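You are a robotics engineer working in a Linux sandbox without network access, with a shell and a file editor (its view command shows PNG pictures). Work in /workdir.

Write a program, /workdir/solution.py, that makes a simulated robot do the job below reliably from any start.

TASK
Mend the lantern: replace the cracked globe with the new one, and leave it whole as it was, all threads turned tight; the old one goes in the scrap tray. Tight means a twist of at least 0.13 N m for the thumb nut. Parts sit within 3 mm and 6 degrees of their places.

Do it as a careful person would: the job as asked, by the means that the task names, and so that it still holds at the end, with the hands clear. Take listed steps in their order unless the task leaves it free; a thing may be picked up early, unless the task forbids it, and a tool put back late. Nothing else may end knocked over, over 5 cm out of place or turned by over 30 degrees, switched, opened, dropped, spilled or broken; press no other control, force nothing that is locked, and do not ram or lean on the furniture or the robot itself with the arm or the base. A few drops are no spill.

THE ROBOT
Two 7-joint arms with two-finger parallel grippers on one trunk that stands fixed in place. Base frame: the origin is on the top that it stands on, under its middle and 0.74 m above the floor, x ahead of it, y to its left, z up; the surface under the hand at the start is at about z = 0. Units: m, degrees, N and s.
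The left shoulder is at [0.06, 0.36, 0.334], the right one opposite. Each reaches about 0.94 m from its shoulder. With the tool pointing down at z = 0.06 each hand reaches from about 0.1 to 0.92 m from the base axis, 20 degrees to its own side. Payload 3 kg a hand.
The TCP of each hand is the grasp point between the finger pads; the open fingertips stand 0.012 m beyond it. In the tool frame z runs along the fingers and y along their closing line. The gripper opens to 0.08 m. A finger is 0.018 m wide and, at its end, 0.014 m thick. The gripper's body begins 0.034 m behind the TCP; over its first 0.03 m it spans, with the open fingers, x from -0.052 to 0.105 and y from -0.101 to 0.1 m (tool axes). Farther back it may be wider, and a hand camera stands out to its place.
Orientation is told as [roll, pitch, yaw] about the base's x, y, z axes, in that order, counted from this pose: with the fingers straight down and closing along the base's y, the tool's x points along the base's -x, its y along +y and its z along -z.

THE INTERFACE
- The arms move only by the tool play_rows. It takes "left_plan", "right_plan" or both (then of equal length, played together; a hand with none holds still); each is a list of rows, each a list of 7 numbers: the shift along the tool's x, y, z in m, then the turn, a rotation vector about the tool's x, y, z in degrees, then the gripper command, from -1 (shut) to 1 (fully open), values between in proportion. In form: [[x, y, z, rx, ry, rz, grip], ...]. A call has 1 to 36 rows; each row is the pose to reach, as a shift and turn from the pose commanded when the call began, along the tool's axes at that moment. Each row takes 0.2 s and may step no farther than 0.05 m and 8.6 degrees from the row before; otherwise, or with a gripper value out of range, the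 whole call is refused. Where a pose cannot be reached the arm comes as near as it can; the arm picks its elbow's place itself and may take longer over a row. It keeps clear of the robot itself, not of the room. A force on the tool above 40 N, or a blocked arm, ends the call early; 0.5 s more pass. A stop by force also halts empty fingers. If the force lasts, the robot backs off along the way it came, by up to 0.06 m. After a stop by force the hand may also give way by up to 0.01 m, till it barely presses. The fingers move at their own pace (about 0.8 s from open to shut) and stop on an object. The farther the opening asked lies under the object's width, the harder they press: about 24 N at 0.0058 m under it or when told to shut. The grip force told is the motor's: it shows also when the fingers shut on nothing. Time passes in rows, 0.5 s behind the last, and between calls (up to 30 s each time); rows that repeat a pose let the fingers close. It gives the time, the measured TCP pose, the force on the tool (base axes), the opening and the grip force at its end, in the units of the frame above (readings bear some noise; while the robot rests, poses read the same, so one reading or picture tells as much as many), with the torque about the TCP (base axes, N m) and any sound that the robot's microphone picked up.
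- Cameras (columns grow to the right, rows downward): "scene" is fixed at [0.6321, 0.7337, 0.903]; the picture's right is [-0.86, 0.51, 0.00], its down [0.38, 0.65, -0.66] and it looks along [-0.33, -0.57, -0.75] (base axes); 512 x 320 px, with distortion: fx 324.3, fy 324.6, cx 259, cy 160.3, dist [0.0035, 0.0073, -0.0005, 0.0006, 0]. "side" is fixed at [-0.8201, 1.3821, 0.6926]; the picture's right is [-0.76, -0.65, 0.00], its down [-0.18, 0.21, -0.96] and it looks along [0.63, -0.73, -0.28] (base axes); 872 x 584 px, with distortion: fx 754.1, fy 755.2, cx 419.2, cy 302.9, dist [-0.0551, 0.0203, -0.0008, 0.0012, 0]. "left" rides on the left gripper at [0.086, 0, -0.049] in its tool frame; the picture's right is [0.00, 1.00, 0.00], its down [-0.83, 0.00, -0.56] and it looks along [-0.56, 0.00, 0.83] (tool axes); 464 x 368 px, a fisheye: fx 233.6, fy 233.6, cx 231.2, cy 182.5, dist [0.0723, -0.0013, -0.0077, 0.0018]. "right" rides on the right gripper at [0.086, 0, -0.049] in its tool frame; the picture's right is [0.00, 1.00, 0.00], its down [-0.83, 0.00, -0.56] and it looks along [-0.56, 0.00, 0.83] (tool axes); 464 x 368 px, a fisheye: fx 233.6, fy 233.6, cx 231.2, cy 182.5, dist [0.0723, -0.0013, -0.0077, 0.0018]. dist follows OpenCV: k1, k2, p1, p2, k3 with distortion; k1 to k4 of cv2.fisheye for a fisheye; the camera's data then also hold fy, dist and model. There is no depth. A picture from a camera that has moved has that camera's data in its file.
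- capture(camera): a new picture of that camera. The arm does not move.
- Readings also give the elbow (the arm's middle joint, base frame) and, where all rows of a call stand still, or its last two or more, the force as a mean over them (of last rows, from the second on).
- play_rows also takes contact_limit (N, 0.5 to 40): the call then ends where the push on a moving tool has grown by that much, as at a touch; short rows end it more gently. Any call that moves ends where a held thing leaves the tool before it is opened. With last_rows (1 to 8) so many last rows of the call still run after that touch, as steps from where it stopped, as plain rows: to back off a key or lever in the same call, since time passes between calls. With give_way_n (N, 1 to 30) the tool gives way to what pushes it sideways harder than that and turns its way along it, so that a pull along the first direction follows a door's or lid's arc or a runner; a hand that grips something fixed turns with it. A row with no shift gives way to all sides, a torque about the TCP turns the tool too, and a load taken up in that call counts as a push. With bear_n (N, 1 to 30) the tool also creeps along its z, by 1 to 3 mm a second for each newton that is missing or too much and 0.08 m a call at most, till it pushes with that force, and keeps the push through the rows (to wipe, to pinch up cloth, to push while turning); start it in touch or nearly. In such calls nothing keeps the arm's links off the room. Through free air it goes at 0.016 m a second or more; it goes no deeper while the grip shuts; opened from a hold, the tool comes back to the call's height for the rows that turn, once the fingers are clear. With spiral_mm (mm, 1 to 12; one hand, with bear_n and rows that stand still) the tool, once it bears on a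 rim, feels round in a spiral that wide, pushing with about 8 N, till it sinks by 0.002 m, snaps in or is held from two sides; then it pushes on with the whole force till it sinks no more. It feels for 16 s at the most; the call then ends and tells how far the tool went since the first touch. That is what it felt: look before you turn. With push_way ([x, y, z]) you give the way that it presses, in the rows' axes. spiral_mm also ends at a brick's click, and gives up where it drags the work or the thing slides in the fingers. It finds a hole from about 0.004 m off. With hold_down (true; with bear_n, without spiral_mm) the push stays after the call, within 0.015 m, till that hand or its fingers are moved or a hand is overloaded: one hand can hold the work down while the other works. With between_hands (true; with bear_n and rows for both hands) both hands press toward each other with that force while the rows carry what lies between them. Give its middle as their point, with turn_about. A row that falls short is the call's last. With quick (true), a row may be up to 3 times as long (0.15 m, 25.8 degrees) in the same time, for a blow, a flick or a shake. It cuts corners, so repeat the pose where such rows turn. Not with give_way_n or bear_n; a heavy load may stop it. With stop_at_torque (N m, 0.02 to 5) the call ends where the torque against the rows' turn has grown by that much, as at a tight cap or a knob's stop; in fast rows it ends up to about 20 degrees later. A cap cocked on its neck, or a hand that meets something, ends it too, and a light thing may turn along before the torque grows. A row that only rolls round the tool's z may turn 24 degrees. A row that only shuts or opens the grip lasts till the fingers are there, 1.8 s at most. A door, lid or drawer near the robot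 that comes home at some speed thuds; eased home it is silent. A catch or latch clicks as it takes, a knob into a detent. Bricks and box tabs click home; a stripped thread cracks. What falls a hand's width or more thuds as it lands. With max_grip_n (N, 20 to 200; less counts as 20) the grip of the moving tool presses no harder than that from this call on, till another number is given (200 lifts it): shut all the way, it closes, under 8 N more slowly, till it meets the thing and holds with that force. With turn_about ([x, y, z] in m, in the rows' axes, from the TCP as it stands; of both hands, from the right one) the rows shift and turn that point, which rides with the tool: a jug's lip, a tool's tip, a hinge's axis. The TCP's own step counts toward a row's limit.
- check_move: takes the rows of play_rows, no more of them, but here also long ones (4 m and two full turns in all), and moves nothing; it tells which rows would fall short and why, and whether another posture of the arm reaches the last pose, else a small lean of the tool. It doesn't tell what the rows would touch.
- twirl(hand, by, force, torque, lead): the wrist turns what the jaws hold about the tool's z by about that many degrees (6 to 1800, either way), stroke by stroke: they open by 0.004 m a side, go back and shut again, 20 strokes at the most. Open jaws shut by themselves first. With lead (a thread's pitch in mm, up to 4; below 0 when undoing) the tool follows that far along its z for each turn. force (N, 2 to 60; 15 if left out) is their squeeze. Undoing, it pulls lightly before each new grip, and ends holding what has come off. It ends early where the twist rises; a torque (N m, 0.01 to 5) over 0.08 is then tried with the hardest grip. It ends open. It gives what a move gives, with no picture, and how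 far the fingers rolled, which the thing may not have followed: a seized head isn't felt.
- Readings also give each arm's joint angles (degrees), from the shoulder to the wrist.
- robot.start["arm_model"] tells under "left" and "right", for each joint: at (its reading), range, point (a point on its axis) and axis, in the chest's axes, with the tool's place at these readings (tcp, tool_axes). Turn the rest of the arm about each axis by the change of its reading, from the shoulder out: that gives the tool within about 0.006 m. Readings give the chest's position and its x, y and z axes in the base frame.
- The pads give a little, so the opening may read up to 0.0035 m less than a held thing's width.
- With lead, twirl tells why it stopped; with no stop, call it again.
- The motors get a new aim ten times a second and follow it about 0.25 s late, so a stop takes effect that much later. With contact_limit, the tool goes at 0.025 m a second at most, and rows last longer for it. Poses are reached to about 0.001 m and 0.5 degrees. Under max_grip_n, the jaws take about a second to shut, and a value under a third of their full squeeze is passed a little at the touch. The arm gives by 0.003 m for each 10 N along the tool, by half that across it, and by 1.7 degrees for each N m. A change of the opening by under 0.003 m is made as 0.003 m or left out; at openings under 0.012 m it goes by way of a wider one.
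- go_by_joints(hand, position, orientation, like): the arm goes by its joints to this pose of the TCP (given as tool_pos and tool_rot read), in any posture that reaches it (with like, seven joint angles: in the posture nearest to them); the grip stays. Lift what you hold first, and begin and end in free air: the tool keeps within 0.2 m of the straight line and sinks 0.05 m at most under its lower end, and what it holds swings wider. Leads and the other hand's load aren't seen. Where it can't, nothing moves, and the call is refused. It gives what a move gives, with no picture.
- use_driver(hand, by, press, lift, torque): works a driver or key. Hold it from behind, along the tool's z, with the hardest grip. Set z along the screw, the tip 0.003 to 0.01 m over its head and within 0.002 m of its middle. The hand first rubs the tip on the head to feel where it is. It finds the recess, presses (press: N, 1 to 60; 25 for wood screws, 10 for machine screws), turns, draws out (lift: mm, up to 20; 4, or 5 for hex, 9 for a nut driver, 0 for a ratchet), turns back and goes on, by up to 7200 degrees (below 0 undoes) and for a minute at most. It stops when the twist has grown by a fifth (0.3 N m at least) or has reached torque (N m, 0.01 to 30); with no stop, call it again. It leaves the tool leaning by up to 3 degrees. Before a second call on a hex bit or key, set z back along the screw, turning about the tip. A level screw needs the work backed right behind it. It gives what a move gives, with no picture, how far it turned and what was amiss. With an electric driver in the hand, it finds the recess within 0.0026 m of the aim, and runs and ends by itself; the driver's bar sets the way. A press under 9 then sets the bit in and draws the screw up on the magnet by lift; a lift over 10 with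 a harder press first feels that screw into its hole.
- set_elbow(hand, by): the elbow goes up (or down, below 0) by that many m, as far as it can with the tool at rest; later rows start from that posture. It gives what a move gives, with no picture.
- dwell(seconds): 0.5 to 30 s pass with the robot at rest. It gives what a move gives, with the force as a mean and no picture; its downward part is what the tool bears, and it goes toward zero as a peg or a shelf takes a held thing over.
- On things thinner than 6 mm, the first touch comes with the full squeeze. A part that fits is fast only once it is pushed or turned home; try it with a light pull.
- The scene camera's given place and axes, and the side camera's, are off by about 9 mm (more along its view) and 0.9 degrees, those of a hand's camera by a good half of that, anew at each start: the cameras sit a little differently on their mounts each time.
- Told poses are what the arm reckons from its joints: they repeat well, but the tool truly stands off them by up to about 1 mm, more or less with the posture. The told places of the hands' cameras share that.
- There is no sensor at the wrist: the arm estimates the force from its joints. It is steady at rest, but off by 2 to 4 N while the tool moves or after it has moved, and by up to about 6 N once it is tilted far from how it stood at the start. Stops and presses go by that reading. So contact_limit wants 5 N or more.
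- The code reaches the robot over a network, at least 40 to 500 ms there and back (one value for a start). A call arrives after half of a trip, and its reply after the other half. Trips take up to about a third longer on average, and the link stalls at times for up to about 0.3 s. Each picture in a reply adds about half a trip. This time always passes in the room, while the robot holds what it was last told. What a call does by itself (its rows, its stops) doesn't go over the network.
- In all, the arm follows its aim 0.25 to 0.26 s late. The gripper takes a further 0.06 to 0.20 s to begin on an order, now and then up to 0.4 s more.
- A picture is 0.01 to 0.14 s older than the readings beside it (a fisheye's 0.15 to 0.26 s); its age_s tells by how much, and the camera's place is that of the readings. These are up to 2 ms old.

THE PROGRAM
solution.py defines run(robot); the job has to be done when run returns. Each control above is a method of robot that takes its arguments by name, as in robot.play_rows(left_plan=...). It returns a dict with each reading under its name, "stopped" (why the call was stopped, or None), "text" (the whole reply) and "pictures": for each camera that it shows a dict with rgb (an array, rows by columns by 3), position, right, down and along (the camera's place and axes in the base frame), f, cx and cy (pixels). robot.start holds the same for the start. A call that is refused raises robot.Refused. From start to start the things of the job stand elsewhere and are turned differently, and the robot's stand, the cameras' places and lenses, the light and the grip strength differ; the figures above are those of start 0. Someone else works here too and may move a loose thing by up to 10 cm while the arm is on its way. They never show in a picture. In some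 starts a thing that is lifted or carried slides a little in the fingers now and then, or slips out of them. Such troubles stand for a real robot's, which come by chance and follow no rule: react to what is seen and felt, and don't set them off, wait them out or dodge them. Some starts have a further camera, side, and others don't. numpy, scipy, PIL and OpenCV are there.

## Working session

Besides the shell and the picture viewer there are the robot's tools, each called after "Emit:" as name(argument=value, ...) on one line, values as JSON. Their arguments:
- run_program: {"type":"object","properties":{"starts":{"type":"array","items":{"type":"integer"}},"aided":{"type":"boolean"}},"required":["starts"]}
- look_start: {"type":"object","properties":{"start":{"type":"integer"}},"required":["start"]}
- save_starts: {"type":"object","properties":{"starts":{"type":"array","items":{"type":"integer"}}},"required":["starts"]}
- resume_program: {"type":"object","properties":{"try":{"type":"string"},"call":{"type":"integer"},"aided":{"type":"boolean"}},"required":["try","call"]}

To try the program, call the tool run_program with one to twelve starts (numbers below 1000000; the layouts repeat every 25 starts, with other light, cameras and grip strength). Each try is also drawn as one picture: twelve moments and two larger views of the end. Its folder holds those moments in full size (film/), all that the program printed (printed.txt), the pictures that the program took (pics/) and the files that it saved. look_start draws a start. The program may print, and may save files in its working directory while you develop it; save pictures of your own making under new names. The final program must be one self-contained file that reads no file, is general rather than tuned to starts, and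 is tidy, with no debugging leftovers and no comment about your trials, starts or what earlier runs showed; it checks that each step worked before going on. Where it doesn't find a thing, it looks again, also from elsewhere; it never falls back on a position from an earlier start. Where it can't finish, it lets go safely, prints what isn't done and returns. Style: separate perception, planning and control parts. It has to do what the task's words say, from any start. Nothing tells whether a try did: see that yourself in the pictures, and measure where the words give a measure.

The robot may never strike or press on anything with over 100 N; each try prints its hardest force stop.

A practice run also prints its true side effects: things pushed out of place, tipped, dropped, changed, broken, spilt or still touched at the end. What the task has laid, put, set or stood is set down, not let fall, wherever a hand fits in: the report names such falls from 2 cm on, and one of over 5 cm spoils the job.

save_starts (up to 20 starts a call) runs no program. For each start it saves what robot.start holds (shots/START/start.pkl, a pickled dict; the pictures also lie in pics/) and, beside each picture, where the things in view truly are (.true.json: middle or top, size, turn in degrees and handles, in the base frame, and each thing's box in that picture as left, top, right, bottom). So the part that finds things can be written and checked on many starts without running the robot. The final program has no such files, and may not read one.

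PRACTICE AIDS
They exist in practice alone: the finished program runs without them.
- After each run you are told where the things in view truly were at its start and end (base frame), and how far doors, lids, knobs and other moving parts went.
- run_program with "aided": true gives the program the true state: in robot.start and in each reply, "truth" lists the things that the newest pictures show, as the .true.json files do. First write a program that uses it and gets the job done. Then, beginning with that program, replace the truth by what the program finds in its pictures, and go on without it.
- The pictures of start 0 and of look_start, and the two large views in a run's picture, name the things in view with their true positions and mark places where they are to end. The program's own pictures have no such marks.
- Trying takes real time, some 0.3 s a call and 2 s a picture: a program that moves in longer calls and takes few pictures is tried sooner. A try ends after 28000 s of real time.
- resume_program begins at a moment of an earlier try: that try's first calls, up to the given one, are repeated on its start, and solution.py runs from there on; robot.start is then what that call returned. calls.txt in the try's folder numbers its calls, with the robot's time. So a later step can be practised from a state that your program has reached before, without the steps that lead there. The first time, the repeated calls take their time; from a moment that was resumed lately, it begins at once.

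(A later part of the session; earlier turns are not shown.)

```bash
cd /workdir; cat src/40_planning.py
```

```text
# ---------------------------------------------------------------- planning

SPACE_CORNER = np.array([-0.5, -1.1, -0.02])
SPACE_CELL = 0.02
SPACE_SHAPE = (76, 111, 60)
LOOK_RISE = 0.06        # a look pose lies so far above the grasp
LOOK_BACK = 0.04        # and, for tilted fingers, so far behind it
ENTRY_HEIGHT = 0.24     # no joint move ends lower than this
OVER_ROD = 0.212        # height of a part's foot while it is carried over the lantern
OVER_TABLE = 0.055      # and while it is carried over the table or the tray
ROOM = 0.012            # least clearance of a planned move
JOINT_ROOM = 7.
LEAST_FREEDOM = 0.004
LEAST_SWING = 50.       # of the hand over the nut
SLACKS = (1., 0.5, 0.25)    # the shares of these margins that are tried in turn
ANY_TURN = np.arange(-180., 181., 15)


def other(hand):
    return HANDS[hand == 'left']


def ball_gaps(a, a_radii, b, b_radii):
    """The least gap between two sets of balls, for each of n postures."""
    a, b = a.astype(np.float32), b.astype(np.float32)
    squares = (a * a).sum(-1)[:, :, None] + (b * b).sum(-1)[:, None] - 2 * a @ b.transpose(0, 2, 1)
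    return (np.sqrt(np.abs(squares)) - np.float32(a_radii[:, None] + b_radii)).min((1, 2))


class World:
    """What stands on the table: the clutter as a height map, the things as upright cylinders."""

    def __init__(self, heights, top):
        self.feet = {}
        self.inside = map_distance(~top)
        self.bare = top & (heights == 0)
        cells = np.moveaxis(np.indices(SPACE_SHAPE), 0, -1) * SPACE_CELL + SPACE_CORNER
        self.field = trunk_distance(cells)
        for height in np.unique(heights[heights > 0]):
            across = map_lookup(map_distance(heights >= height), cells[:, :, 0])
            self.field = np.minimum(self.field, np.hypot(across[..., None], np.maximum(cells[..., 2] - height, 0)) - 0.01)

    def changed(self, feet):
        """The same world with these things elsewhere, or gone (None)."""
        world = copy(self)
        world.feet = {thing: foot for thing, foot in (self.feet | feet).items() if foot is not None}
        return world

    def distance(self, points):
        """Distance of points from the clutter and the trunk."""
        index = np.moveaxis((points - SPACE_CORNER) / SPACE_CELL, -1, 0)
        return ndimage.map_coordinates(self.field, index, order=1, mode='nearest')

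    def way_out(self, part):
        """The small first step that frees a part which stands close to something fixed."""
        foot = self.feet[part]
        if LANTERN in self.things_at(foot):
            return np.zeros(3)
        steps = np.concatenate([length * level(np.arange(0., 360., 30)) for length in np.arange(0, 0.031, 0.005)])
        room = self.distance(foot + steps + 0.07 * UP) - part.radius
        step = steps[np.argmax(np.minimum(room, ROOM + 0.003) - 0.1 * np.linalg.norm(steps, axis=1))]
        return step + 0.005 * UP * step.any()

    def things_at(self, point):
        """The things that stand on this spot, one on top of the other."""
        return [thing for thing, foot in self.feet.items() if np.hypot(*(foot - point)[:2]) < 0.02]

    def stack(self, thing):
        """The feet of all that stands on the same spot as this thing."""
        return {part: self.feet[part] for part in self.things_at(self.feet[thing])}

    def others(self, things):
        """The other things, with their feet."""
        return [(thing, foot) for thing, foot in self.feet.items() if thing not in things]

    def riders(self, part):
        """The things that go along when the part is lifted, itself included."""
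        stack = self.things_at(self.feet[part])
        return [part] + [REFLECTOR] * (part in (OLD_GLOBE, NEW_GLOBE) and REFLECTOR in stack)

    def clearance(self, hand, joints, idle=REST, skip=(), load=None):
        """The least room round the arm in each posture.

        idle is the other arm's posture, skip lists things to leave out, load is (part, grasp) of what is held.
        """
        balls, tcp = arm_balls(hand, joints)
        moving, radii = balls[:, 4:], BALL_RADIUS[4:]
        links, wrist, shoulder = (BALL_LINK > 0) & (BALL_LINK < 7), slice(23, None), slice(0, 9)
        rooms = [(self.distance(moving) - radii).min(1),
                 (balls[:, links, 2] - BALL_RADIUS[links]).min(1),
                 ball_gaps(balls[:, wrist], BALL_RADIUS[wrist], balls[:, shoulder], BALL_RADIUS[shoulder]) - 0.005,
                 ball_gaps(moving, radii, arm_balls(other(hand), idle)[0], BALL_RADIUS) - 0.005]
        if load:
            part, grasp = load
            rooms += [self.distance(tcp + (rise - grasp.height) * UP) - part.radius for rise in (0.01, part.height)]
        for thing, foot in self.feet.items():
            if thing not in skip:
                top = foot[2] + thing.height
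                across = np.maximum(np.linalg.norm(moving[..., :2] - foot[:2], axis=-1) - thing.radius, 0)
                rooms.append((np.hypot(across, np.maximum(moving[..., 2] - top, 0)) - radii).min(1))
                if load:
                    across = np.linalg.norm(tcp[:, :2] - foot[:2], axis=-1) - thing.radius - part.radius
                    rooms.append(np.where(tcp[:, 2] - grasp.height - top > ROOM, 1, across))
        return np.min(rooms, 0)

    def free_spots(self, part, lanes=()):
        """Places on the table where the part can stand, clear of all else and of the lanes (rows of x, y, z, radius)."""
        spots = map_points()[::3, ::3].reshape(-1, 3)
        free = np.minimum(self.distance(spots + 0.02 * UP), map_lookup(self.inside, spots) - 0.02) > part.radius + 0.03
        free &= spots[:, 0] > 0.05
        for thing, foot in self.feet.items():
            if thing is not part:
                free &= np.linalg.norm(spots[:, :2] - foot[:2], axis=1) > thing.radius + part.radius + 0.04
        spots = spots[free]
        for x, y, z, radius in lanes:
            if z - radius < part.height + 2 * ROOM:
                spots = spots[np.hypot(spots[:, 0] - x, spots[:, 1] - y) > radius + part.radius + 2 * ROOM]
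        return spots


def grasp_point(foot, heading, grasp):
    """Where the TCP is while it holds a part that stands here."""
    return foot + grasp.height * UP - grasp.short * level(heading)


def look_point(foot, heading, grasp):
    """Where the TCP is for a look at a part that it is to take, or has let go."""
    return grasp_point(foot, heading, grasp) + LOOK_RISE * UP - LOOK_BACK * grasp.tilt / 75 * level(heading)


def entry_point(point):
    """The point in free air above this one."""
    return point + np.maximum(ENTRY_HEIGHT - point[..., 2:], 0) * UP


class Ways:
    """Many ways for one arm to do a move, followed side by side. Those that fail drop out.

    slack scales the margins that a way has to keep.
    """

    def __init__(self, world, hand, tilt, slack=1., **columns):
        self.world, self.hand, self.tilt, self.slack = world, hand, tilt, slack
        count = len(columns['joints'])
        self.columns = dict(room=np.ones(count), joint_room=np.full(count, 90.), freedom=np.ones(count)) | columns

    def __len__(self):
        return len(self.columns['joints'])

    def __getitem__(self, name):
        return self.columns[name]

    def take(self, index=slice(None), **columns):
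        """Some of the ways, with new columns."""
        kept = {name: column[index] for name, column in self.columns.items()}
        return Ways(self.world, self.hand, self.tilt, self.slack, **kept | columns)

    def arrive(self, point, heading, rounds, **check):
        """The ways that get to these poses from where they are."""
        joints, miss, freedom = solve_ik(self.hand, self['joints'], point, tool_axes(heading, self.tilt), rounds)
        ways = self.take(joints=joints, point=point, heading=heading, freedom=np.minimum(self['freedom'], freedom),
                         joint_room=np.minimum(self['joint_room'], joint_room(joints)))
        ways = ways.take((miss < 0.002) & (ways['joint_room'] > JOINT_ROOM * self.slack)
                         & (ways['freedom'] > LEAST_FREEDOM * self.slack))
        if len(ways):
            ways = ways.take(room=np.minimum(ways['room'], self.world.clearance(self.hand, ways['joints'], **check)))
        return ways.take(ways['room'] > ROOM * self.slack)

    def follow(self, point, turn=0., **check):
        """The ways that get along a straight line to these points while they turn about the upright."""
        ways = self.take(shift=point - self['point'], spin=turn + np.zeros(len(self)))
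        steps = int(max(np.linalg.norm(ways['shift'], axis=1).max(initial=0) / 0.035,
                        np.abs(ways['spin']).max(initial=0) / 12)) + 1
        for _ in range(steps):
            if len(ways):
                ways = ways.arrive(ways['point'] + ways['shift'] / steps, ways['heading'] + ways['spin'] / steps, 2, **check)
        return ways

    def with_swing(self, **check):
        """The ways in which the hand has room to roll to and fro."""
        reach = []
        for sense in (-1, 1):
            free, angle = np.ones(len(self), bool), np.zeros(len(self))
            for step in range(10, 101, 10):
                joints = self['joints'] + sense * step * np.eye(7)[6]
                if free.any():
                    free &= (joint_room(joints) > JOINT_ROOM) & (self.world.clearance(self.hand, joints, **check) > ROOM / 2)
                angle[free] = step
            reach.append(sense * angle)
        ways = self.take(hindrance=(200 - reach[1] + reach[0]) / 50)
        return ways.take(reach[1] - reach[0] >= LEAST_SWING * self.slack)

    def free_turn(self, sense, **check):
        """How far the hand of a single way can turn on the spot in this sense."""
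        ways = self
        for turn in range(0, 90, 10):
            ways = ways.follow(ways['point'], 10 * sense, **check)
            if not (len(ways) and JOINT_MIN[6] + 20 < ways['joints'][0, 6] < JOINT_MAX[6] - 20):
                return turn * sense
        return 90 * sense

    def first(self):
        return {name: column[0] for name, column in self.columns.items()}

    def merit(self):
        return (np.minimum(self['room'], 0.035) / 0.01 + np.minimum(self['joint_room'], 25) / 12
                + np.minimum(self['freedom'], 0.02) / 0.01 - self.columns.get('hindrance', 0))

    def best(self, count, cost=0.):
        return self.take(np.argsort(cost - self.merit())[:count])


@dataclass
class Plan:
    """How a part is taken, and where it goes."""
    hand: str
    grasp: Grasp
    entry: np.ndarray           # the posture in which the hand starts down
    heading: float              # of the fingers at the grasp
    merit: float
    goal: np.ndarray = None
    lanes: np.ndarray = None    # the room that the arm takes at both ends


class Planner:
    """Finds ways to move parts. slack scales the margins that they have to keep."""

    def __init__(self, world, random, slack=1.):
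        self.world, self.random, self.slack = world, random, slack

    def postures(self, hand, points, headings, tilt, tries, **check):
        """Postures that put the tool at one of the points, with the heading that belongs to it."""
        points, headings = np.repeat(points, tries, 0), np.repeat(headings, tries).astype(float)
        seeds = self.random.uniform([-120, -60, -120, 60, -140, 20, -170], [120, 80, 120, 165, 140, 150, 80],
                                    (len(headings), 7))
        ways = Ways(self.world, hand, tilt, self.slack, joints=seeds).arrive(points, headings, 25, **check)
        return ways.take(np.unique(np.round(ways['joints'] / 12), axis=0, return_index=True)[1])

    def pick_ways(self, hand, part, grasp):
        """Ways to come down on the part and take hold of it."""
        foot = self.world.feet[part]
        there = self.world.things_at(foot)
        headings = np.arange(0., 360., 7.5 if grasp.tilt > 45 else 15)
        ways = self.postures(hand, grasp_point(foot, headings, grasp), headings, grasp.tilt, 40, skip=there)
        ways = ways.take(held=ways['joints'], first=ways['heading'])
        ways = ways.follow(look_point(foot, ways['heading'], grasp), skip=there)
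        ways = ways.follow(entry_point(ways['point']), skip=there)
        return ways.take(entry=ways['joints'], joints=ways['held'], point=grasp_point(foot, ways['heading'], grasp))

    def carry_ways(self, ways, part, grasp, goals, turns, count):
        """Ways on from a hold of the part: up, across to one of the goals, down and away."""
        foot = self.world.feet[part]
        there, beneath = self.world.things_at(foot), self.world.things_at(goals[0])
        carried = self.world.riders(part)
        lifts = np.array([OVER_ROD] if LANTERN in there + beneath else [OVER_TABLE, OVER_ROD])
        which, goal, turn, lift = np.indices((len(ways), len(goals), len(turns), len(lifts))).reshape(4, -1)
        effort = np.linalg.norm(goals[goal, :2] - foot[:2], axis=1) / 0.12 + np.abs(turns[turn]) / 120 + lift / 2
        chosen = np.argsort(effort + 1.5 * np.log(self.random.exponential(size=len(effort))))[:count]
        ways = ways.take(which[chosen], goal=goals[goal[chosen]], turn=turns[turn[chosen]],
                         lift=lifts[lift[chosen]], effort=effort[chosen])
        load, at_goal = (part, grasp), beneath + carried
        way_out = self.world.way_out(part)
        ways = ways.follow(ways['point'] + way_out, skip=there)
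        ways = ways.follow(ways['point'] + (ways['lift'][:, None] - foot[2] - way_out[2]) * UP, skip=there, load=load)
        over_goal = ways['goal'] + (ways['lift'] - ways['goal'][:, 2])[:, None] * UP
        ways = ways.follow(grasp_point(over_goal, ways['heading'] + ways['turn'], grasp), ways['turn'],
                           skip=carried, load=load)
        ways = ways.follow(grasp_point(ways['goal'], ways['heading'], grasp), skip=at_goal, load=load)
        ways = ways.take(placed=ways['joints'])
        ways = ways.follow(look_point(ways['goal'], ways['heading'], grasp), skip=at_goal)
        return ways.follow(entry_point(ways['point']), skip=at_goal)

    def all_ways(self, part, grasps, goals, turns=ANY_TURN):
        """For each grasp and hand that can take the part to one of the goals, the ways to do so."""
        for grasp in grasps if len(goals) else ():
            for hand in HANDS:
                ways = self.pick_ways(hand, part, grasp)
                if len(ways):
                    ways = self.carry_ways(ways.best(80), part, grasp, np.array(goals), np.array(turns, float), 1500)
                if len(ways):
                    yield grasp, ways

    def transfer(self, part, grasps, goals, postures, turns=ANY_TURN):
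        """The best way to take the part to one of the goals, or None. postures tells how the arms stand now."""
        plans = []
        for grasp, ways in self.all_ways(part, grasps, goals, turns):
            cost = ways['effort'] + np.abs(ways['entry'] - postures[ways.hand]).max(1) / 150
            way = ways.best(1, cost).first()
            balls = arm_balls(ways.hand, np.array([way['held'], way['placed']]))[0]
            lanes = np.concatenate([balls, np.tile(BALL_RADIUS[:, None], (2, 1, 1))], 2).reshape(-1, 4)
            merit = (ways.merit() - cost).max() - abs(grasp.tilt) / 20
            plans.append(Plan(ways.hand, grasp, way['entry'], way['first'], merit, way['goal'], lanes))
        return max(plans, key=lambda plan: plan.merit, default=None)

    def turning(self):
        """The way to come down on the nut that leaves the most room to turn it, or None."""
        plans = []
        for hand in HANDS:
            ways = self.pick_ways(hand, NUT, NUT.fit).with_swing(skip=self.world.stack(NUT)).best(1)
            if len(ways):
                plans.append(Plan(hand, NUT.fit, ways['entry'][0], ways['first'][0], ways.merit()[0]))
        return max(plans, key=lambda plan: plan.merit, default=None)

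    def spots_in_reach(self, part, grasps, goal, spots):
        """Those of the spots from which the part could be taken to the goal."""
        planner = Planner(self.world.changed({part: goal}), self.random, self.slack)
        found = [ways['goal'][ways.merit() > ways.merit().max() - 2] for _, ways in planner.all_ways(part, grasps, spots)]
        return np.unique(np.concatenate(found), axis=0) if found else spots[:0]

    def share_out_table(self, postures):
        """A spot for each part, such that none is in the way when another goes on or off the lantern.

        The new globe keeps its place if it can.
        """
        lantern, place = self.world.feet[LANTERN], self.world.feet[NEW_GLOBE]
        for keep_place, slack in ((True, 1), (False, 1), (True, 0.5), (False, 0.5), (True, 0.5), (False, 0.5)):
            world = self.world.changed({part: None for part in self.world.feet if part.fit})
            planner, lanes, spots = Planner(world, self.random, slack), [(*place, NEW_GLOBE.radius + 0.03)], {}
            for part in (NEW_GLOBE, OLD_GLOBE, GUARD, HOOD, NUT):
                choices = [world.free_spots(part, lanes)]
                if part is NEW_GLOBE:
                    choices = [place[None] if keep_place else planner.spots_in_reach(part, part.loose, place, choices[0])]
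                if part is OLD_GLOBE:
                    tray = world.feet[TRAY] + TRAY_FLOOR * UP
                    choices.insert(0, planner.spots_in_reach(part, part.loose, tray, choices[0]))
                world.feet[part] = lantern + part.seat * UP
                plan = next(filter(None, (planner.transfer(part, [part.fit], goals, postures) for goals in choices)), None)
                if plan is None:
                    break
                spots[part] = world.feet[part] = plan.goal
                lanes += list(plan.lanes)
            else:
                return spots
        return {}

    def route(self, hand, start, goal, **check):
        """Postures that lead from start to goal, straight in the joints from each to the next; or None."""
        ends = np.array([start, goal])
        margin = min(0.03, 0.8 * self.world.clearance(hand, ends, **check).min())
        floor = min(NUT.seat + NUT.height, arm_balls(hand, ends)[0][:, 9:, 2].min() - 0.02)

        def clear(a, b):
            a, b = np.broadcast_arrays(a, b)
            good = np.ones(len(a), bool)
            for share in self.random.permutation(np.linspace(0, 1, int(np.abs(a - b).max(initial=0) / 3) + 2)):
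                if good.any():
                    joints = (a + share * (b - a))[good]
                    good[good] = ((self.world.clearance(hand, joints, **check) > margin)
                                  & (arm_balls(hand, joints)[0][:, 9:, 2].min(1) > floor))
            return good

        if clear(ends[:1], goal)[0]:
            return [goal]
        for spread in (15, 30, 45, 60, 60, 90, 90):
            vias = start + self.random.uniform(0, 1, (200, 1)) * (goal - start) + self.random.normal(0, spread, (200, 7))
            vias = np.clip(vias, JOINT_MIN + 15, JOINT_MAX - 15)
            tcp = arm_balls(hand, vias)[1]
            vias = vias[(tcp[:, 2] < 0.8) & (tcp[:, 0] > -0.1)]
            first, second = vias[clear(start, vias)], vias[clear(vias, goal)]
            pairs = np.array([(a, b) for a in first for b in second]).reshape(-1, 2, 7)
            length = np.linalg.norm(np.diff(pairs, axis=1, prepend=ends[None, :1].repeat(len(pairs), 0),
                                            append=ends[None, 1:].repeat(len(pairs), 0)), axis=2).sum(1)
            pairs = pairs[np.argsort(length)[:150]]
            for a, b in pairs[clear(pairs[:, 0], pairs[:, 1])][:1]:
                return [a, b, goal]
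        return None
```

```bash
cd /workdir; cat src/50_control.py src/51_handler.py
```

```text
# ---------------------------------------------------------------- control

class Arm:
    """One arm of the robot: its readings, and moves in the base frame."""

    def __init__(self, robot, hand):
        self.robot, self.hand = robot, hand
        self.grip, self.tilt = 1., 0.
        self.read(robot.start)
        self.aim = self.point, self.axes

    def read(self, reply):
        self.point = np.array(reply[self.hand + '_tool_pos'])
        self.axes = Rotation.from_euler('xyz', reply[self.hand + '_tool_rot'], degrees=True).as_matrix() @ FINGERS_DOWN
        self.joints = np.array(reply[self.hand + '_joint angles'])
        self.force = np.array(reply[self.hand + '_contact_force'])
        self.torque = np.array(reply[self.hand + '_torque'])
        self.opening = reply[self.hand + '_opening']
        self.stopped = reply.get('stopped')

    @property
    def heading(self):
        return np.degrees(np.arctan2(self.aim[1][0, 1], -self.aim[1][1, 1]))

    def call(self, control, aim=None, **arguments):
        """Use one of the robot's controls. aim is the pose that it should end at, if that is known."""
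        try:
            reply = getattr(self.robot, control)(**arguments)
        except self.robot.Refused as refusal:
            raise Trouble(f'{control} was refused: {refusal}') from None
        self.read(reply)
        arrived = (aim and not self.stopped and np.linalg.norm(aim[0] - self.point) < 0.006
                   and np.linalg.norm(aim[1] - self.axes) < 0.04)
        self.aim = aim if arrived else (self.point, self.axes)
        return reply

    def play(self, poses, **options):
        """Go through these poses, one a row. Tells whether all were played."""
        for first in range(0, len(poses), 36):
            (origin, axes), some = self.aim, poses[first:first + 36]
            rows = [[*(axes.T @ (point - origin)), *Rotation.from_matrix(axes.T @ turned).as_rotvec(degrees=True), self.grip]
                    for point, turned in some]
            self.call('play_rows', some[-1], **{self.hand + '_plan': np.round(rows, 6).tolist()}, **options)
            if self.stopped:
                return False
        return True

    def line(self, point, turn=0., step=0.03):
        """Poses along a straight line to the point, while the tool turns about the upright and gets to its tilt."""
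        origin, axes = self.aim
        lean = Rotation.from_matrix(tool_axes(self.heading, self.tilt) @ axes.T)
        count = int(max(np.linalg.norm(point - origin) / step, (abs(turn) + np.degrees(lean.magnitude())) / 8)) + 1
        return [(origin + share * (point - origin),
                 (Rotation.from_euler('z', share * turn, degrees=True) * lean ** share).as_matrix() @ axes)
                for share in np.arange(1, count + 1) / count]

    def move(self, point, turn=0., step=0.03):
        """Move through free air."""
        if not self.play(self.line(point, turn, step)) or np.linalg.norm(self.point - point) > 0.006:
            raise Trouble(f'the {self.hand} hand did not get there: {self.stopped}')

    def feel(self, point, step, limit):
        """Move slowly till a touch. Tells whether the point was reached."""
        return self.play(self.line(point, step=step), contact_limit=limit)

    def settle(self, point):
        """Take out what the joints' friction leaves between the aim and the tool."""
        for _ in range(2):
            if np.linalg.norm(point - self.point) > 0.0005:
                self.play(self.line(self.aim[0] + point - self.point))

        letting_go = self.grip == -1 and opening > 0
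        self.grip = float(np.clip(opening / 0.04 - 1, -1, 1))
        self.play([self.aim])
        if letting_go:
            self.aim = self.point, self.aim[1]

    def shut_on(self, part):
        self.set_grip(0)
        if abs(self.opening - part.width) > 0.003:
            raise Trouble(f'the fingers did not get the {part.name}')

    def withdraw(self):
        """Open the fingers and go up into free air."""
        if self.opening < OPEN - 0.003:
            self.set_grip(OPEN)
        if self.point[2] < ENTRY_HEIGHT - 0.005:
            self.feel(entry_point(self.aim[0] + LOOK_RISE * UP), 0.005, 15)

    def go(self, postures):
        """Go through these postures by the joints, in steps so short that the arm keeps to the straight way."""
        for start, goal in zip([self.joints] + postures, postures):
            count = int(np.ceil(np.abs(goal - start).max() / 40 - 0.02))
            for share in np.arange(1, count + 1) / max(count, 1):
                joints = start + share * (goal - start)
                point, axes = tool_pose(self.hand, joints)
                angles = Rotation.from_matrix(axes @ FINGERS_DOWN).as_euler('xyz', degrees=True)
                self.call('go_by_joints', (point, axes), hand=self.hand, position=point.tolist(),
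                          orientation=angles.tolist(), like=joints.tolist())
                astray = np.linalg.norm(np.subtract(*arm_balls(self.hand, [joints, self.joints])[0][:, 9:]), axis=1).max()
                if self.stopped or astray > 0.06:
                    raise Trouble(f'the {self.hand} arm did not get to its posture: {self.stopped}')
        self.tilt = np.degrees(np.arctan2(self.aim[1][2, 0], -self.aim[1][2, 2]))

    def roll(self, turn):
        """Turn the upright tool on the spot, in long steps."""
        point, axes = self.aim
        turns = np.linspace(0, turn, int(abs(turn) / 22) + 2)[1:]
        if not self.play([(point, axes @ Rotation.from_euler('z', -angle, degrees=True).as_matrix()) for angle in turns]):
            raise Trouble(f'the {self.hand} hand could not turn: {self.stopped}')

    def seek_hole(self):
        """Bear down lightly and feel round till the held part sinks."""
        self.play([self.aim] * 3, bear_n=7, spiral_mm=5, push_way=(self.aim[1].T @ -UP).tolist())

    def capture(self):
        """A picture from the hand's camera, taken once the arm is at rest."""
        time.sleep(0.3)
        return self.robot.capture(camera=self.hand)['pictures'][self.hand]


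# Views of the table for the right hand, mirrored for the left: the camera's place, the hand's heading.
SURVEY = (((0.38, -0.45, 0.56), 180.), ((0.60, -0.28, 0.56), 90.), ((0.32, -0.12, 0.56), 150.), ((0.28, 0.10, 0.54), 100.))
# Where a full hand may stop to see past its load: how far short of the goal, and how far to the side.
PREVIEWS = ((0.1, 0.07), (0.1, -0.07), (0.12, 0.), (0.06, 0.09), (0.06, -0.09), (0.07, 0.), (0., 0.1), (0., -0.1), (0., 0.))
AROUND = grid(0.132, 0.004)     # the shifts by which a thing may have been moved


@dataclass
class Load:
    """What a hand has hold of."""
    arm: Arm
    part: Part
    grasp: Grasp
    stack: dict     # the feet of the part and its riders, from the part's foot
    places: list    # where it came from, and where it was to go

    def foot(self):
        """Where the part's foot is, if it has not slid."""
        return self.arm.point - grasp_point(0, self.arm.heading, self.grasp)

    def gone(self):
        return self.arm.opening < self.part.width - 0.005


class Handler:
    """Looks at parts and moves them, and keeps track of where they are."""

    def __init__(self, robot):
        self.arms = {hand: Arm(robot, hand) for hand in HANDS}
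        self.random = np.random.default_rng(0)
        unknown = np.all([np.linalg.norm(map_points() - ARM_FOOT * m, axis=-1) > 0.19 for m in MIRROR.values()], 0)
        self.world = World(TALL * unknown, unknown)
        self.sight = None
        self.load = None
        self.missing = []                                # things that are not known to be at their places
        self.turned = dict.fromkeys(WHOLE + (NEW_GLOBE,), 0.)

    def planner(self, slack=1.):
        return Planner(self.world, self.random, slack)

    def postures(self):
        return {hand: arm.joints for hand, arm in self.arms.items()}

    def present(self, arm, slack):
        """The arm as it stands, as the one way to go on from."""
        return Ways(self.world, arm.hand, arm.tilt, slack, joints=arm.joints[None], point=arm.aim[0][None],
                    heading=np.array([arm.heading]))

    # Moves that keep clear of what is known

    def by_joints(self, arm, goal):
        route = self.planner().route(arm.hand, arm.joints, goal, idle=self.arms[other(arm.hand)].joints)
        if route is None:
            raise Trouble(f'there is no way for the {arm.hand} arm')
        arm.go(route)

    def rest(self, arm):
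        if np.linalg.norm(arm.point - tool_pose(arm.hand, REST)[0]) > 0.03:
            self.by_joints(arm, REST)

    def travel(self, arm, goal):
        """Put the other arm out of the way and take this one to a posture."""
        self.rest(self.arms[other(arm.hand)])
        self.by_joints(arm, goal)

    def check_way(self, arm, point, turn=0., **check):
        if not len(self.present(arm, 0.02).follow(point[None], turn, **check)):
            raise Trouble(f'the way of the {arm.hand} hand is not free')

    def glide(self, arm, point, turn=0., step=0.03, **check):
        """Move the tool along a straight line."""
        self.check_way(arm, point, turn, **check)
        arm.move(point, turn, step)

    # Looking

    def picture_from(self, arm, points, headings, tilt):
        """A picture from one of these poses of the tool; None if the arm gets to none."""
        ways = self.planner().postures(arm.hand, points, headings, tilt, 200)
        for joints in ways.best(3, np.abs(ways['joints'] - arm.joints).max(1) / 40)['joints']:
            try:
                self.travel(arm, joints)
                return arm.capture()
            except Trouble as trouble:
                print(f'  {trouble}')
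        return None

    def look_round(self, scatter):
        """Views of the whole table, from about the usual places."""
        pictures = {hand: [] for hand in HANDS}
        for hand in HANDS[::-1]:
            for place, heading in SURVEY:
                heading *= MIRROR[hand][1]
                place = place * MIRROR[hand] + self.random.uniform(-scatter, scatter, 3) * LEVEL
                point = place - tool_axes(heading, CAMERA_TILT) @ CAMERA
                picture = self.picture_from(self.arms[hand], [point], [heading], CAMERA_TILT)
                pictures[hand] += [picture] if picture else []
        if not (self.sight or all(pictures.values())):
            raise Trouble('the hands cannot look over the table')
        self.sight = self.sight or Sight(pictures)
        return [self.sight.view(hand, picture) for hand, some in pictures.items() for picture in some]

    def survey(self):
        """Find the lantern, the tray and the new globe, and map all else."""
        for arm in self.arms.values():
            arm.move(np.append(arm.point[:2], 0.48))
        views = []
        for scatter in (0., 0.08, 0.15):
            views += self.look_round(scatter)
            top, feet = table_top(views), {}
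            for stack in ({part: part.seat * UP for part in WHOLE}, {TRAY: 0 * UP}, {NEW_GLOBE: 0 * UP}):
                shift = self.sight.search(views, stack, top, feet.items())
                if shift is None:
                    print(f'  the {next(iter(stack)).name} is not to be seen')
                    break
                feet |= shifted(stack, shift)
            else:
                self.world = World(clutter_heights(views, top, feet), top).changed(feet)
                return
        raise Trouble('not all things of the job are to be seen')

    def look(self, arm):
        """A view from the hand, without what its load hides."""
        view = self.sight.view(arm.hand, arm.capture(), arm.opening)
        for part, foot in shifted(self.load.stack, self.load.foot()).items() if self.load else ():
            view.hide(np.concatenate([foot + height * UP + (drum.radius + 0.002) * level(ANY_TURN)
                                      for drum in part.shape for height in (drum.bottom - 0.005, drum.top)]))
        return view

    def locate(self, view, thing, whole=True):
        """Correct the place of a thing and of all on the same spot. Gives those that the view does not show."""
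        stack = self.world.stack(thing)
        shift = self.sight.find([view], stack, AROUND, self.world.others(stack))
        if shift is None:
            return list(stack)
        self.world.feet |= shifted(stack, shift * LEVEL)
        top = max(stack, key=lambda part: stack[part][2] + part.height * (part is not ROD))
        return [top] if whole and len(stack) > 1 and not self.sight.shows(view, shifted(stack, shift), top) else []

    def check_place(self, arm, thing, whole=True):
        """See that a thing is about where it should be, and correct its place."""
        before = self.world.feet[thing]
        self.missing = self.locate(self.look(arm), thing, whole)
        if self.missing:
            raise Trouble(f'the {self.missing[0].name} is not to be seen')
        if np.linalg.norm(self.world.feet[thing] - before) > 0.02:
            raise Trouble(f'the {thing.name} has been moved')

    def seek(self):
        """Look for what is missing: first from above its last place, then all over the table."""
        feet, missing, self.missing = self.world.feet, self.missing, []
        headings = np.arange(0., 360., 30)
        points = np.tile(entry_point(feet[missing[0]] + (missing[0].height + 0.1) * UP), (len(headings), 1))
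        for arm in sorted(self.arms.values(), key=lambda arm: np.linalg.norm(arm.point - points[0])):
            picture = self.picture_from(arm, points, headings, 0.)
            if picture:
                missing = self.locate(self.sight.view(arm.hand, picture), missing[0])
                break
        if not missing:
            return
        stack, views = {part: (feet[part][2] - min(feet[one][2] for one in missing)) * UP for part in missing}, []
        for scatter in (0., 0.1):
            views += self.look_round(scatter)
            shift = self.sight.search(views, stack, self.world.bare, self.world.others(stack))
            if shift is not None:
                feet |= shifted(stack, shift)
                return
        raise Trouble(f'the {missing[0].name} is nowhere to be seen')

    # Taking

    def approach(self, part, plan):
        """Bring the open fingers round the part. Gives the arm."""
        arm, grasp, feet = self.arms[plan.hand], plan.grasp, self.world.feet
        there = self.world.stack(part)
        self.travel(arm, plan.entry)
        if arm.point[2] > look_point(feet[part], plan.heading, grasp)[2] + 0.03:
            self.check_place(arm, part, whole=False)
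            self.glide(arm, look_point(feet[part], plan.heading, grasp), skip=there)
        self.check_place(arm, part)
        point = grasp_point(feet[part], plan.heading, grasp)
        self.check_way(arm, point, skip=there)
        arm.move(point + 0.7 * (look_point(feet[part], plan.heading, grasp) - point))
        if not (arm.feel(point, 0.005, 12) or np.linalg.norm(arm.point - point) < 0.003):
            raise Trouble(f'the fingers met something on their way to the {part.name}')
        arm.settle(point)
        return arm

    def take(self, part, plan):
        arm, feet = self.approach(part, plan), self.world.feet
        arm.shut_on(part)
        foot = feet[part]
        self.load = Load(arm, part, plan.grasp, {thing: feet.pop(thing) - foot for thing in self.world.riders(part)}, [foot])

    def way_on(self, goals, turns):
        """The best way to take the load to one of the goals, or None."""
        load = self.load
        world = self.world.changed(shifted(load.stack, load.foot()))
        for slack in (*SLACKS, 0.1) if len(goals) else ():
            ways = Planner(world, self.random, slack).carry_ways(self.present(load.arm, slack), load.part, load.grasp,
                                                                 np.array(goals), np.array(turns), 500)
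            if len(ways):
                return ways.best(1, ways['effort']).first() | dict(slack=slack, way_out=world.way_out(load.part))
        return None

    def lift(self, way):
        arm, part, grasp = self.load.arm, self.load.part, self.load.grasp
        there = self.world.things_at(self.load.foot())
        if way['way_out'].any():
            self.glide(arm, arm.aim[0] + way['way_out'], step=0.01, skip=there)
        if LANTERN in there:
            start = arm.aim[0]
            free = arm.feel(start + 0.014 * UP, 0.005, 12)
            if not self.load.gone() and (not free or part is NUT and self.sight.raised(self.look(arm), self.world.stack(LANTERN))):
                arm.move(start, step=0.002)
                raise Trouble(f'the {part.name} does not come off')
        self.check_load()
        self.glide(arm, np.append(arm.aim[0][:2], way['lift'] + grasp.height), step=0.02, skip=there, load=(part, grasp))

    def check_load(self):
        if self.load.gone():
            raise Trouble(f'the {self.load.part.name} has slipped out of the fingers')

    # Placing

    def preview(self, base, way):
        """Look past the load at what it is to go on, and give the shift of that.

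        Each hand has its own small error, so the one that does the placing looks for itself.
        """
        arm, part, grasp = self.load.arm, self.load.part, self.load.grasp
        before, turn, check = self.world.feet[base], way['turn'], dict(load=(part, grasp))
        heading = arm.heading + turn
        over = grasp_point(np.append(before[:2], way['lift']), heading, grasp)
        for back, aside in PREVIEWS[::-1 if part is NUT or base is TRAY else 1]:
            point = over - back * level(heading) + aside * level(heading + 90)
            ways = self.present(arm, min(0.5, way['slack'])).follow(point[None], turn, **check).follow(over[None], **check)
            if len(ways.follow(grasp_point(way['goal'], heading, grasp)[None], skip=self.world.stack(base), **check)):
                arm.move(point, turn)
                turn = 0.
                if not self.locate(self.look(arm), base, whole=False):
                    if np.linalg.norm(self.world.feet[base] - before) > 0.02:
                        raise Trouble(f'the {base.name} has been moved')
                    return self.world.feet[base] - before
        self.missing = [base]
        raise Trouble(f'the {base.name} is not to be seen past the {part.name}')

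    def right_load(self):
        """See how the load sits in the fingers and stand it upright. Gives the TCP's place from the part's foot."""
        arm = self.load.arm
        for tries_left in (2, 1, 0):
            view, foot = self.sight.view(arm.hand, arm.capture(), arm.opening), self.load.foot()
            self.check_load()
            shift, lean = self.sight.hold(view, shifted(self.load.stack, foot))
            if abs(lean) < 3 or not tries_left:
                break
            arm.tilt -= lean
            if not len(self.present(arm, 0.02).follow(arm.aim[0][None])):
                arm.tilt += lean
                break
            arm.move(arm.aim[0])
        return arm.point - foot - shift

    def lower(self, point, beneath):
        """Lower the load till it is borne, which should be with the TCP at about this point."""
        arm, part = self.load.arm, self.load.part
        on_rod = LANTERN in beneath
        meeting = point[2] + 0.004 + (part.meets - part.seat - LEAD * THREAD * (part is NUT) if on_rod else 0.004)
        self.glide(arm, np.append(point[:2], arm.aim[0][2]), skip=beneath)
        self.check_way(arm, point, skip=beneath)
        if arm.feel(np.append(point[:2], meeting), 0.005, 12):
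            arm.settle(np.append(point[:2], meeting))
        stages = ((meeting, 0.005, 12), (meeting - 0.012, 0.002, 12), (point[2] + 0.004, 0.005, 12), (point[2] - 0.006, 0.0008, 8))
        for attempt in range(5):
            for height, step, limit in stages:
                height = max(height, point[2] + 0.004) if limit > 8 else height
                if height < arm.aim[0][2] - 0.0005 and not arm.feel(np.append(arm.aim[0][:2], height), step, limit):
                    break
            self.check_load()
            if not arm.stopped:
                raise Trouble(f'nothing bears the {part.name}')
            if arm.point[2] - point[2] < 0.004:
                return
            if on_rod and arm.point[2] < meeting:
                arm.seek_hole()
        raise Trouble(f'the {part.name} does not go down')

    def leave(self, arm, part, grasp):
        """Let go of a part, see that it stands where it should, and go up."""
        there = self.world.stack(part)
        arm.set_grip(OPEN)
        self.glide(arm, look_point(self.world.feet[part], arm.heading, grasp), skip=there)
        self.check_place(arm, part)
        self.glide(arm, entry_point(arm.aim[0]), skip=there)

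    def carry(self, way):
        """Take the load to its goal, set it there and let go."""
        load, goal, turn = self.load, way['goal'], way['turn']
        arm, beneath = load.arm, self.world.things_at(goal)
        load.places.append(goal)
        self.lift(way)
        self.turned[load.part] += turn
        if beneath:
            goal, turn = goal + self.preview(beneath[0], way), 0.
        over_goal = grasp_point(np.append(goal[:2], way['lift']), arm.heading + turn, load.grasp)
        self.glide(arm, over_goal, turn, load=(load.part, load.grasp))
        self.lower(goal + self.right_load(), beneath)
        self.world.feet |= shifted(load.stack, goal)
        self.load = None
        self.leave(arm, load.part, load.grasp)

    def move_part(self, part, grasps, goals, turns=ANY_TURN, slacks=SLACKS):
        """Take a part to one of the goals. Tells whether there was a way."""
        plan = next(filter(None, (self.planner(slack).transfer(part, grasps, goals, self.postures(), turns) for slack in slacks)), None)
        if plan:
            self.take(part, plan)
            way = self.way_on([plan.goal], turns) or self.way_on(goals, ANY_TURN)
            if way is None:
                raise Trouble(f'there is no way on for the {part.name}')
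            self.carry(way)
        return plan is not None

    # After a trouble

    def put_away(self):
        """Set the load down where it came from, or else on any free spot."""
        origin = self.load.places[0]
        back = [origin] * (LANTERN not in self.world.things_at(origin))
        way = self.way_on(back, ANY_TURN) or self.way_on(self.world.free_spots(self.load.part), ANY_TURN)
        if way is None:
            raise Trouble(f'there is no way to put the {self.load.part.name} down')
        self.carry(way)

    def recover(self):
        """Account for a load that has slipped out or has not left its place, and get empty hands into free air."""
        load = self.load
        if load and (load.gone() or np.linalg.norm(load.foot() - load.places[0]) < 0.003):
            under = [place for place in load.places if np.linalg.norm((load.foot() - place) * LEVEL) < 0.03]
            self.world.feet |= shifted(load.stack, under[0] if under else load.foot() * LEVEL)
            self.load, self.missing = None, [load.part] if load.gone() else []
        for arm in () if self.load else self.arms.values():
            with suppress(Trouble):
                arm.withdraw()

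    def finish(self):
        """Set down what is still held, and take the hands out of the way."""
        if self.load:
            with suppress(Trouble):
                self.load.arm.feel(self.load.arm.aim[0] - (self.load.foot()[2] + 0.006) * UP, 0.002, 8)
            self.load = None
            self.recover()
        for arm in self.arms.values():
            with suppress(Trouble):
                self.rest(arm)
```

```bash
cd /workdir; cat src/52_thread.py src/60_job.py dev/watch.py build.sh
```

```text
OFF_THREAD = THREAD + 240   # so far from its seat the nut is surely free
TIGHT = 0.13                # N m
REGRIP = NUT.width + 0.016  # the opening between two strokes


class Thread:
    """Turns the thumb nut stroke by stroke, and counts how far it is from its seat."""

    def __init__(self, handler):
        self.handler = handler
        self.undone, self.tight = 0., True
        self.arm = self.swing = None

    def foot(self):
        """Where the nut's foot is on the rod."""
        return self.handler.world.feet[LANTERN] + (NUT.seat + LEAD * np.clip(self.undone, 0, THREAD)) * UP

    def approach(self):
        """Bring the fingers round the nut, and find the headings between which the hand can roll there."""
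        handler = self.handler
        plan = next(filter(None, (handler.planner(slack).turning() for slack in SLACKS)), None)
        if plan is None:
            raise Trouble('there is no way to turn the thumb nut')
        self.arm = arm = handler.approach(NUT, plan)
        self.swing = [arm.heading + handler.present(arm, 0.3).free_turn(sense, skip=handler.world.stack(NUT)) for sense in (-1, 1)]
        if self.span() < 20:
            raise Trouble('there is no room to turn the thumb nut')
        arm.set_grip(REGRIP)

    def span(self):
        return self.swing[1] - self.swing[0]

    def wind_up(self, turn):
        """Bring the open fingers to a heading from which they can make this turn, and centre them on the nut."""
        arm, middle = self.arm, sum(self.swing) / 2
        heading = middle + wrapped(arm.heading - middle)
        if not self.swing[0] - 2 <= heading + turn <= self.swing[1] + 2:
            arm.roll(self.swing[int(turn < 0)] - heading)
        self.handler.check_place(arm, NUT, whole=False)
        point = grasp_point(self.foot(), 0., NUT.fit)
        arm.move(point)
        arm.settle(point)

    def stroke(self, turn, pressed=False):
        """Turn the nut, against the clock for turn > 0, and let go of it. Gives the twist that was left in the hand.

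        A pressed stroke bears on the nut, so that the lantern stays put under a firm twist.
        """
        arm = self.arm
        self.wind_up(turn)
        arm.shut_on(NUT)
        if pressed:
            arm.play(arm.line(arm.aim[0] - 0.003 * UP))
            arm.play(arm.line(arm.aim[0] - 0.001 * UP, turn))
        else:
            if turn < 0:
                arm.play(arm.line(arm.aim[0] - 0.001 * UP))
            arm.roll(turn)
        twist = arm.torque[2]
        arm.set_grip(REGRIP)
        self.undone += turn
        self.handler.world.feet[NUT] = self.foot()
        return (arm.torque[2] - twist) * np.sign(turn)

    def undo(self):
        """Loosen the nut, and run it up till it lies free on the rod's end."""
        self.approach()
        self.tight = False
        while self.undone < 80:
            self.stroke(20, pressed=True)
        while self.undone < OFF_THREAD:
            self.stroke(min(self.span(), OFF_THREAD - self.undone + 10))
        self.handler.leave(self.arm, NUT, NUT.fit)

    def tighten(self):
        """Run the nut down till shortly before its seat, then feel for the seat and tighten in short strokes.

        A single reading of the twist may come out too low, so several firm ones have to add up.
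        """
        self.approach()
        while self.undone > 100:
            self.stroke(-min(self.span(), self.undone - 90))
        twists = []
        while not self.tight:
            if self.undone < -720:
                raise Trouble('the thumb nut does not get tight')
            twists.append(self.stroke(-8 if twists else -18, pressed=True))
            if twists[0] < 0.07 or (len(twists) > 2 and max(twists[1:]) < 0.05):
                twists = []
            firm = [twist for twist in twists if twist > 0.06]
            self.tight = len(twists) > 2 and max(twists) > TIGHT and (sum(firm) > 0.45 or len(twists) > 7)
        self.handler.leave(self.arm, NUT, NUT.fit)


# ---------------------------------------------------------------- the job

SYMMETRY = {GUARD: 90, HOOD: 30}    # turns that leave a part as it was
MOST_STEPS, MOST_TROUBLES = 70, 15


class Job:
    """The steps of the job. Each is chosen by where the parts are, so that a failed one is taken up again."""

    def __init__(self, robot):
        self.handler = Handler(robot)
        self.thread = Thread(self.handler)
        self.spots = None

    @property
    def world(self):
        return self.handler.world

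    def on_lantern(self, part):
        return part in self.world.stack(LANTERN)

    def seat(self, part):
        return self.thread.foot() if part is NUT else self.world.feet[LANTERN] + part.seat * UP

    def look_over(self):
        self.handler.survey()
        self.spots = self.handler.planner().share_out_table(self.handler.postures())

    def stage(self, part, grasps, goal):
        """Move a part to a spot from which it can be taken to the goal."""
        for slack in SLACKS:
            spots = self.handler.planner(slack).spots_in_reach(part, grasps, goal, self.world.free_spots(part))
            if self.handler.move_part(part, part.loose, spots):
                return
        raise Trouble(f'there is no way to move the {part.name}')

    def take_off(self, part):
        if part is NUT:
            self.thread.undone -= 720    # should it not come off, it is undone some more
        free = self.world.free_spots(part)
        kept = [spot for spot in free if part in self.spots and np.allclose(spot, self.spots[part])]
        if not (self.handler.move_part(part, [part.fit], kept) or self.handler.move_part(part, [part.fit], free)):
            self.stage(NEW_GLOBE, [NEW_GLOBE.fit], self.seat(NEW_GLOBE))

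    def fit(self, part):
        if part is NUT:
            self.thread.undone = THREAD
        move, goal = self.handler.move_part, self.seat(part)
        turns = ANY_TURN[(ANY_TURN + self.handler.turned[part]) % SYMMETRY.get(part, 15) == 0]
        if part is REFLECTOR and OLD_GLOBE not in self.world.stack(part):
            top = self.world.feet[OLD_GLOBE] + (REFLECTOR.seat - OLD_GLOBE.seat) * UP
            if not move(part, part.loose, [top]):
                raise Trouble('there is no way to take up the reflector')
        elif not (move(part, [part.fit], [goal], turns, SLACKS[:2]) or move(part, [part.fit], [goal])):
            self.stage(part, [part.fit], goal)

    def scrap(self):
        goal = self.world.feet[TRAY] + TRAY_FLOOR * UP
        if not self.handler.move_part(OLD_GLOBE, OLD_GLOBE.loose, [goal]):
            self.stage(OLD_GLOBE, OLD_GLOBE.loose, goal)

    def steps_left(self):
        """What is still to be done, in its order: each step in words and as a function."""
        handler, steps = self.handler, []
        if self.spots is None:
            return [('find the things and mend the lantern', self.look_over)]
        if handler.load:
            return [(f'put down the {handler.load.part.name}', handler.put_away)]
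        if handler.missing:
            steps.append((f'look for the {handler.missing[0].name}', handler.seek))
        old = self.on_lantern(OLD_GLOBE)
        if old and self.on_lantern(NUT) and self.thread.undone < OFF_THREAD:
            steps.append(('undo the thumb nut', self.thread.undo))
        steps += [(f'take off the {part.name}', partial(self.take_off, part))
                  for part in (NUT, HOOD, GUARD, OLD_GLOBE) if old and self.on_lantern(part)]
        for part in (NEW_GLOBE, REFLECTOR, OLD_GLOBE, GUARD, HOOD, NUT):
            if part is OLD_GLOBE and TRAY not in self.world.stack(part):
                steps.append(('put the cracked globe in the tray', self.scrap))
            if part is not OLD_GLOBE and (old or not self.on_lantern(part)):
                steps.append((f'put on the {part.name}', partial(self.fit, part)))
        if old or not self.thread.tight:
            steps.append(('tighten the thumb nut', self.thread.tighten))
        return steps

    def run(self):
        troubles = 0
        for _ in range(MOST_STEPS):
            steps = self.steps_left()
            if not steps or troubles == MOST_TROUBLES:
                break
            words, step = steps[0]
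            print(words)
            try:
                step()
            except Trouble as trouble:
                print(f'  {trouble}')
                troubles += 1
                self.handler.recover()
        left = [words for words, _ in self.steps_left()]
        self.handler.finish()
        print('Not done: ' + '; '.join(left) if left else 'The lantern is mended.')


def run(robot):
    Job(robot).run()
# dev harness: the real program, with a log that compares its estimates with the truth (when aided)
import pickle,builtins,traceback
SPY=None
def print(*a,echo=None):
    t=' '.join(map(str,a))
    with open('log.txt','a') as f: builtins.print(f'{SPY.calls:4d} {SPY.last["time_s"]:6.0f}',t,file=f)
    if echo or echo is None and (t.startswith('  ') and not t.startswith('   ') or t.startswith(('Not done','The lantern'))): builtins.print(SPY.calls,t[:200])
NAMES={'thumb nut':'thumb nut','hood':'lantern hood','guard':'wire guard','reflector':'lantern reflector','new globe':'new globe','cracked globe':'cracked globe','lantern':'lantern base','rod':'lantern base','tray':'scrap tray'}
class Spy:
    def __init__(s,robot):
        s.r=robot; s.Refused=robot.Refused; s.start=s.last=robot.start; s.truth={}; s.seen=set(); s.n=s.calls=0; s.job=None; s.file=''; s.note(robot.start)
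    def note(s,rep):
        t=rep.get('truth')
        if t:
            t=t['things'] if isinstance(t,dict) else t; s.seen={x['name'] for x in t}
            for x in t: s.truth[x['name']]=x
    def __getattr__(s,name):
        def f(**kw):
            s.calls+=1; rep=getattr(s.r,name)(**kw); s.note(rep)
            if rep.get('stopped'): print('      [stop]',name,rep['stopped'][:110])
            if rep.get('heard'): print('      [heard]',rep['heard'])
            if name=='capture':
                c=kw['camera']; s.n+=1; fs=[x.name for x in traceback.extract_stack()]; H=s.job.handler
                tag=next((t for t,k in(('survey','look_round'),('seek','seek'),('held','right_load'),('preview','preview'),('lift','lift'),('stroke','wind_up'),('left','leave'),('look','approach')) if k in fs),'x')
                s.file=f'p{s.n:03d}_{c[0]}_{tag}'; pic=rep['pictures'][c]; cv2.imwrite(s.file+'.png',pic['rgb'][:,:,::-1])
                meta=dict(feet={k.name:v for k,v in H.world.feet.items()},part=H.load and H.load.part.name,load=H.load and {k.name:v+H.load.foot() for k,v in H.load.stack.items()})
                pickle.dump(dict(pic={k:v for k,v in pic.items() if k!='rgb'},truth=dict(s.truth),seen=s.seen,hand=c,meta=meta,read={k:v for k,v in s.last.items() if k not in('pictures','truth','text','arm_model')}),open(s.file+'.pkl','wb'))
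                for p,g in H.world.feet.items():
                    f=true_foot(p); t=s.truth.get(NAMES[p.name],{})
                    if f is not None and NAMES[p.name] in s.seen and p is not ROD and (np.linalg.norm(f-g)>(.012 if p is TRAY else .007) or t.get('tilt',0)>2): print('      [truth]',s.file,p.name,'off',mm(f-g),'tilt',t.get('tilt'))
            else: s.last=rep
            return rep
        return f
def mm(v): return (np.asarray(v)*1e3).round(1).tolist()
def true_foot(part):
    t=SPY.truth.get(NAMES[part.name])
    if t is None: return None
    c=np.array(t['centre'],float)
    if part is TRAY: return c*LEVEL
    if part in(LANTERN,ROD):
        a=np.radians(t['yaw']); return np.array([c[0]-.003*np.cos(a),c[1]-.003*np.sin(a),0])
    return c-part.height/2*UP
def wrap(cls,name,after,before=None):
    old=getattr(cls,name)
    def new(s,*a,**k):
        b=before and before(s,*a,**k); r=old(s,*a,**k); after(s,r,b,*a,**k); return r
    setattr(cls,name,new)
def yaws():
    T=SPY.truth
    return f"base {T['lantern base']['yaw']} nut {T['thumb nut']['yaw']} rel {(T['thumb nut']['yaw']-T['lantern base']['yaw'])%360} z {T['thumb nut']['centre'][2]}" if 'thumb nut' in T and 'lantern base' in T else ''
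_find=Sight.find
def find(views,stack,shifts,others=(),grain='fine'):
    r=_find(views,stack,shifts,others,grain); p=min(stack,key=lambda p:stack[p][2]); f=true_foot(p); top=max(stack,key=lambda q:stack[q][2]+q.height*(q is not ROD))
    print('      find',SPY.file,p.name,len(stack),*(['NONE'] if r is None else ['shift',mm(r),'q',match(views,stack,r[None],grain)[0].round(2),'top',match(views,stack,r[None],grain,top)[0].round(2),'err',f is not None and mm((stack[p]+r-f)[:2])])); return r
Sight.find=staticmethod(find)
_hold=Sight.hold
def hold(view,stack):
    r=_hold(view,stack); p=next(iter(stack)); f=true_foot(p)
    print('      hold',SPY.file,p.name,mm(r[0]),'lean',round(r[1],1),'true',f is not None and (mm(f-stack[p]),SPY.truth[NAMES[p.name]]['tilt'])); return r
Sight.hold=staticmethod(hold)
wrap(Handler,'approach',lambda *a:0,lambda s,part,plan:print('    ',plan.hand,'tilt',plan.grasp.tilt,'hd',plan.heading,'goal',plan.goal is not None and plan.goal.round(2),'merit',round(plan.merit,1)))
wrap(Handler,'lower',lambda s,r,b,point,beneath:print('      down',mm(s.load.arm.point-point),'force',s.load.arm.force))
wrap(Thread,'stroke',lambda s,r,b,turn,pressed=False:print('      stroke',round(turn),'undone',round(s.undone),'twist',round(r,2),'before:',yaws()))
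wrap(Thread,'undo',lambda s,r,b:print('    undone',round(s.undone),yaws()))
wrap(Thread,'tighten',lambda s,r,b:print('    tight',round(s.undone),'from',b,'to',yaws(),echo=bool(SPY.truth)),lambda s:yaws())
wrap(Job,'look_over',lambda s,r,b:print('    spots',{p.name:f[:2].round(2).tolist() for p,f in s.spots.items()}))
def run(robot):
    global SPY
    SPY=Spy(robot); SPY.job=Job(SPY)
    try: SPY.job.run()
    except Exception: print('CRASH',traceback.format_exc()[-900:],echo=True)
#!/bin/bash
# build.sh [dev files...] -> solution.py
cd /workdir; cat src/*.py "$@" > solution.py
```

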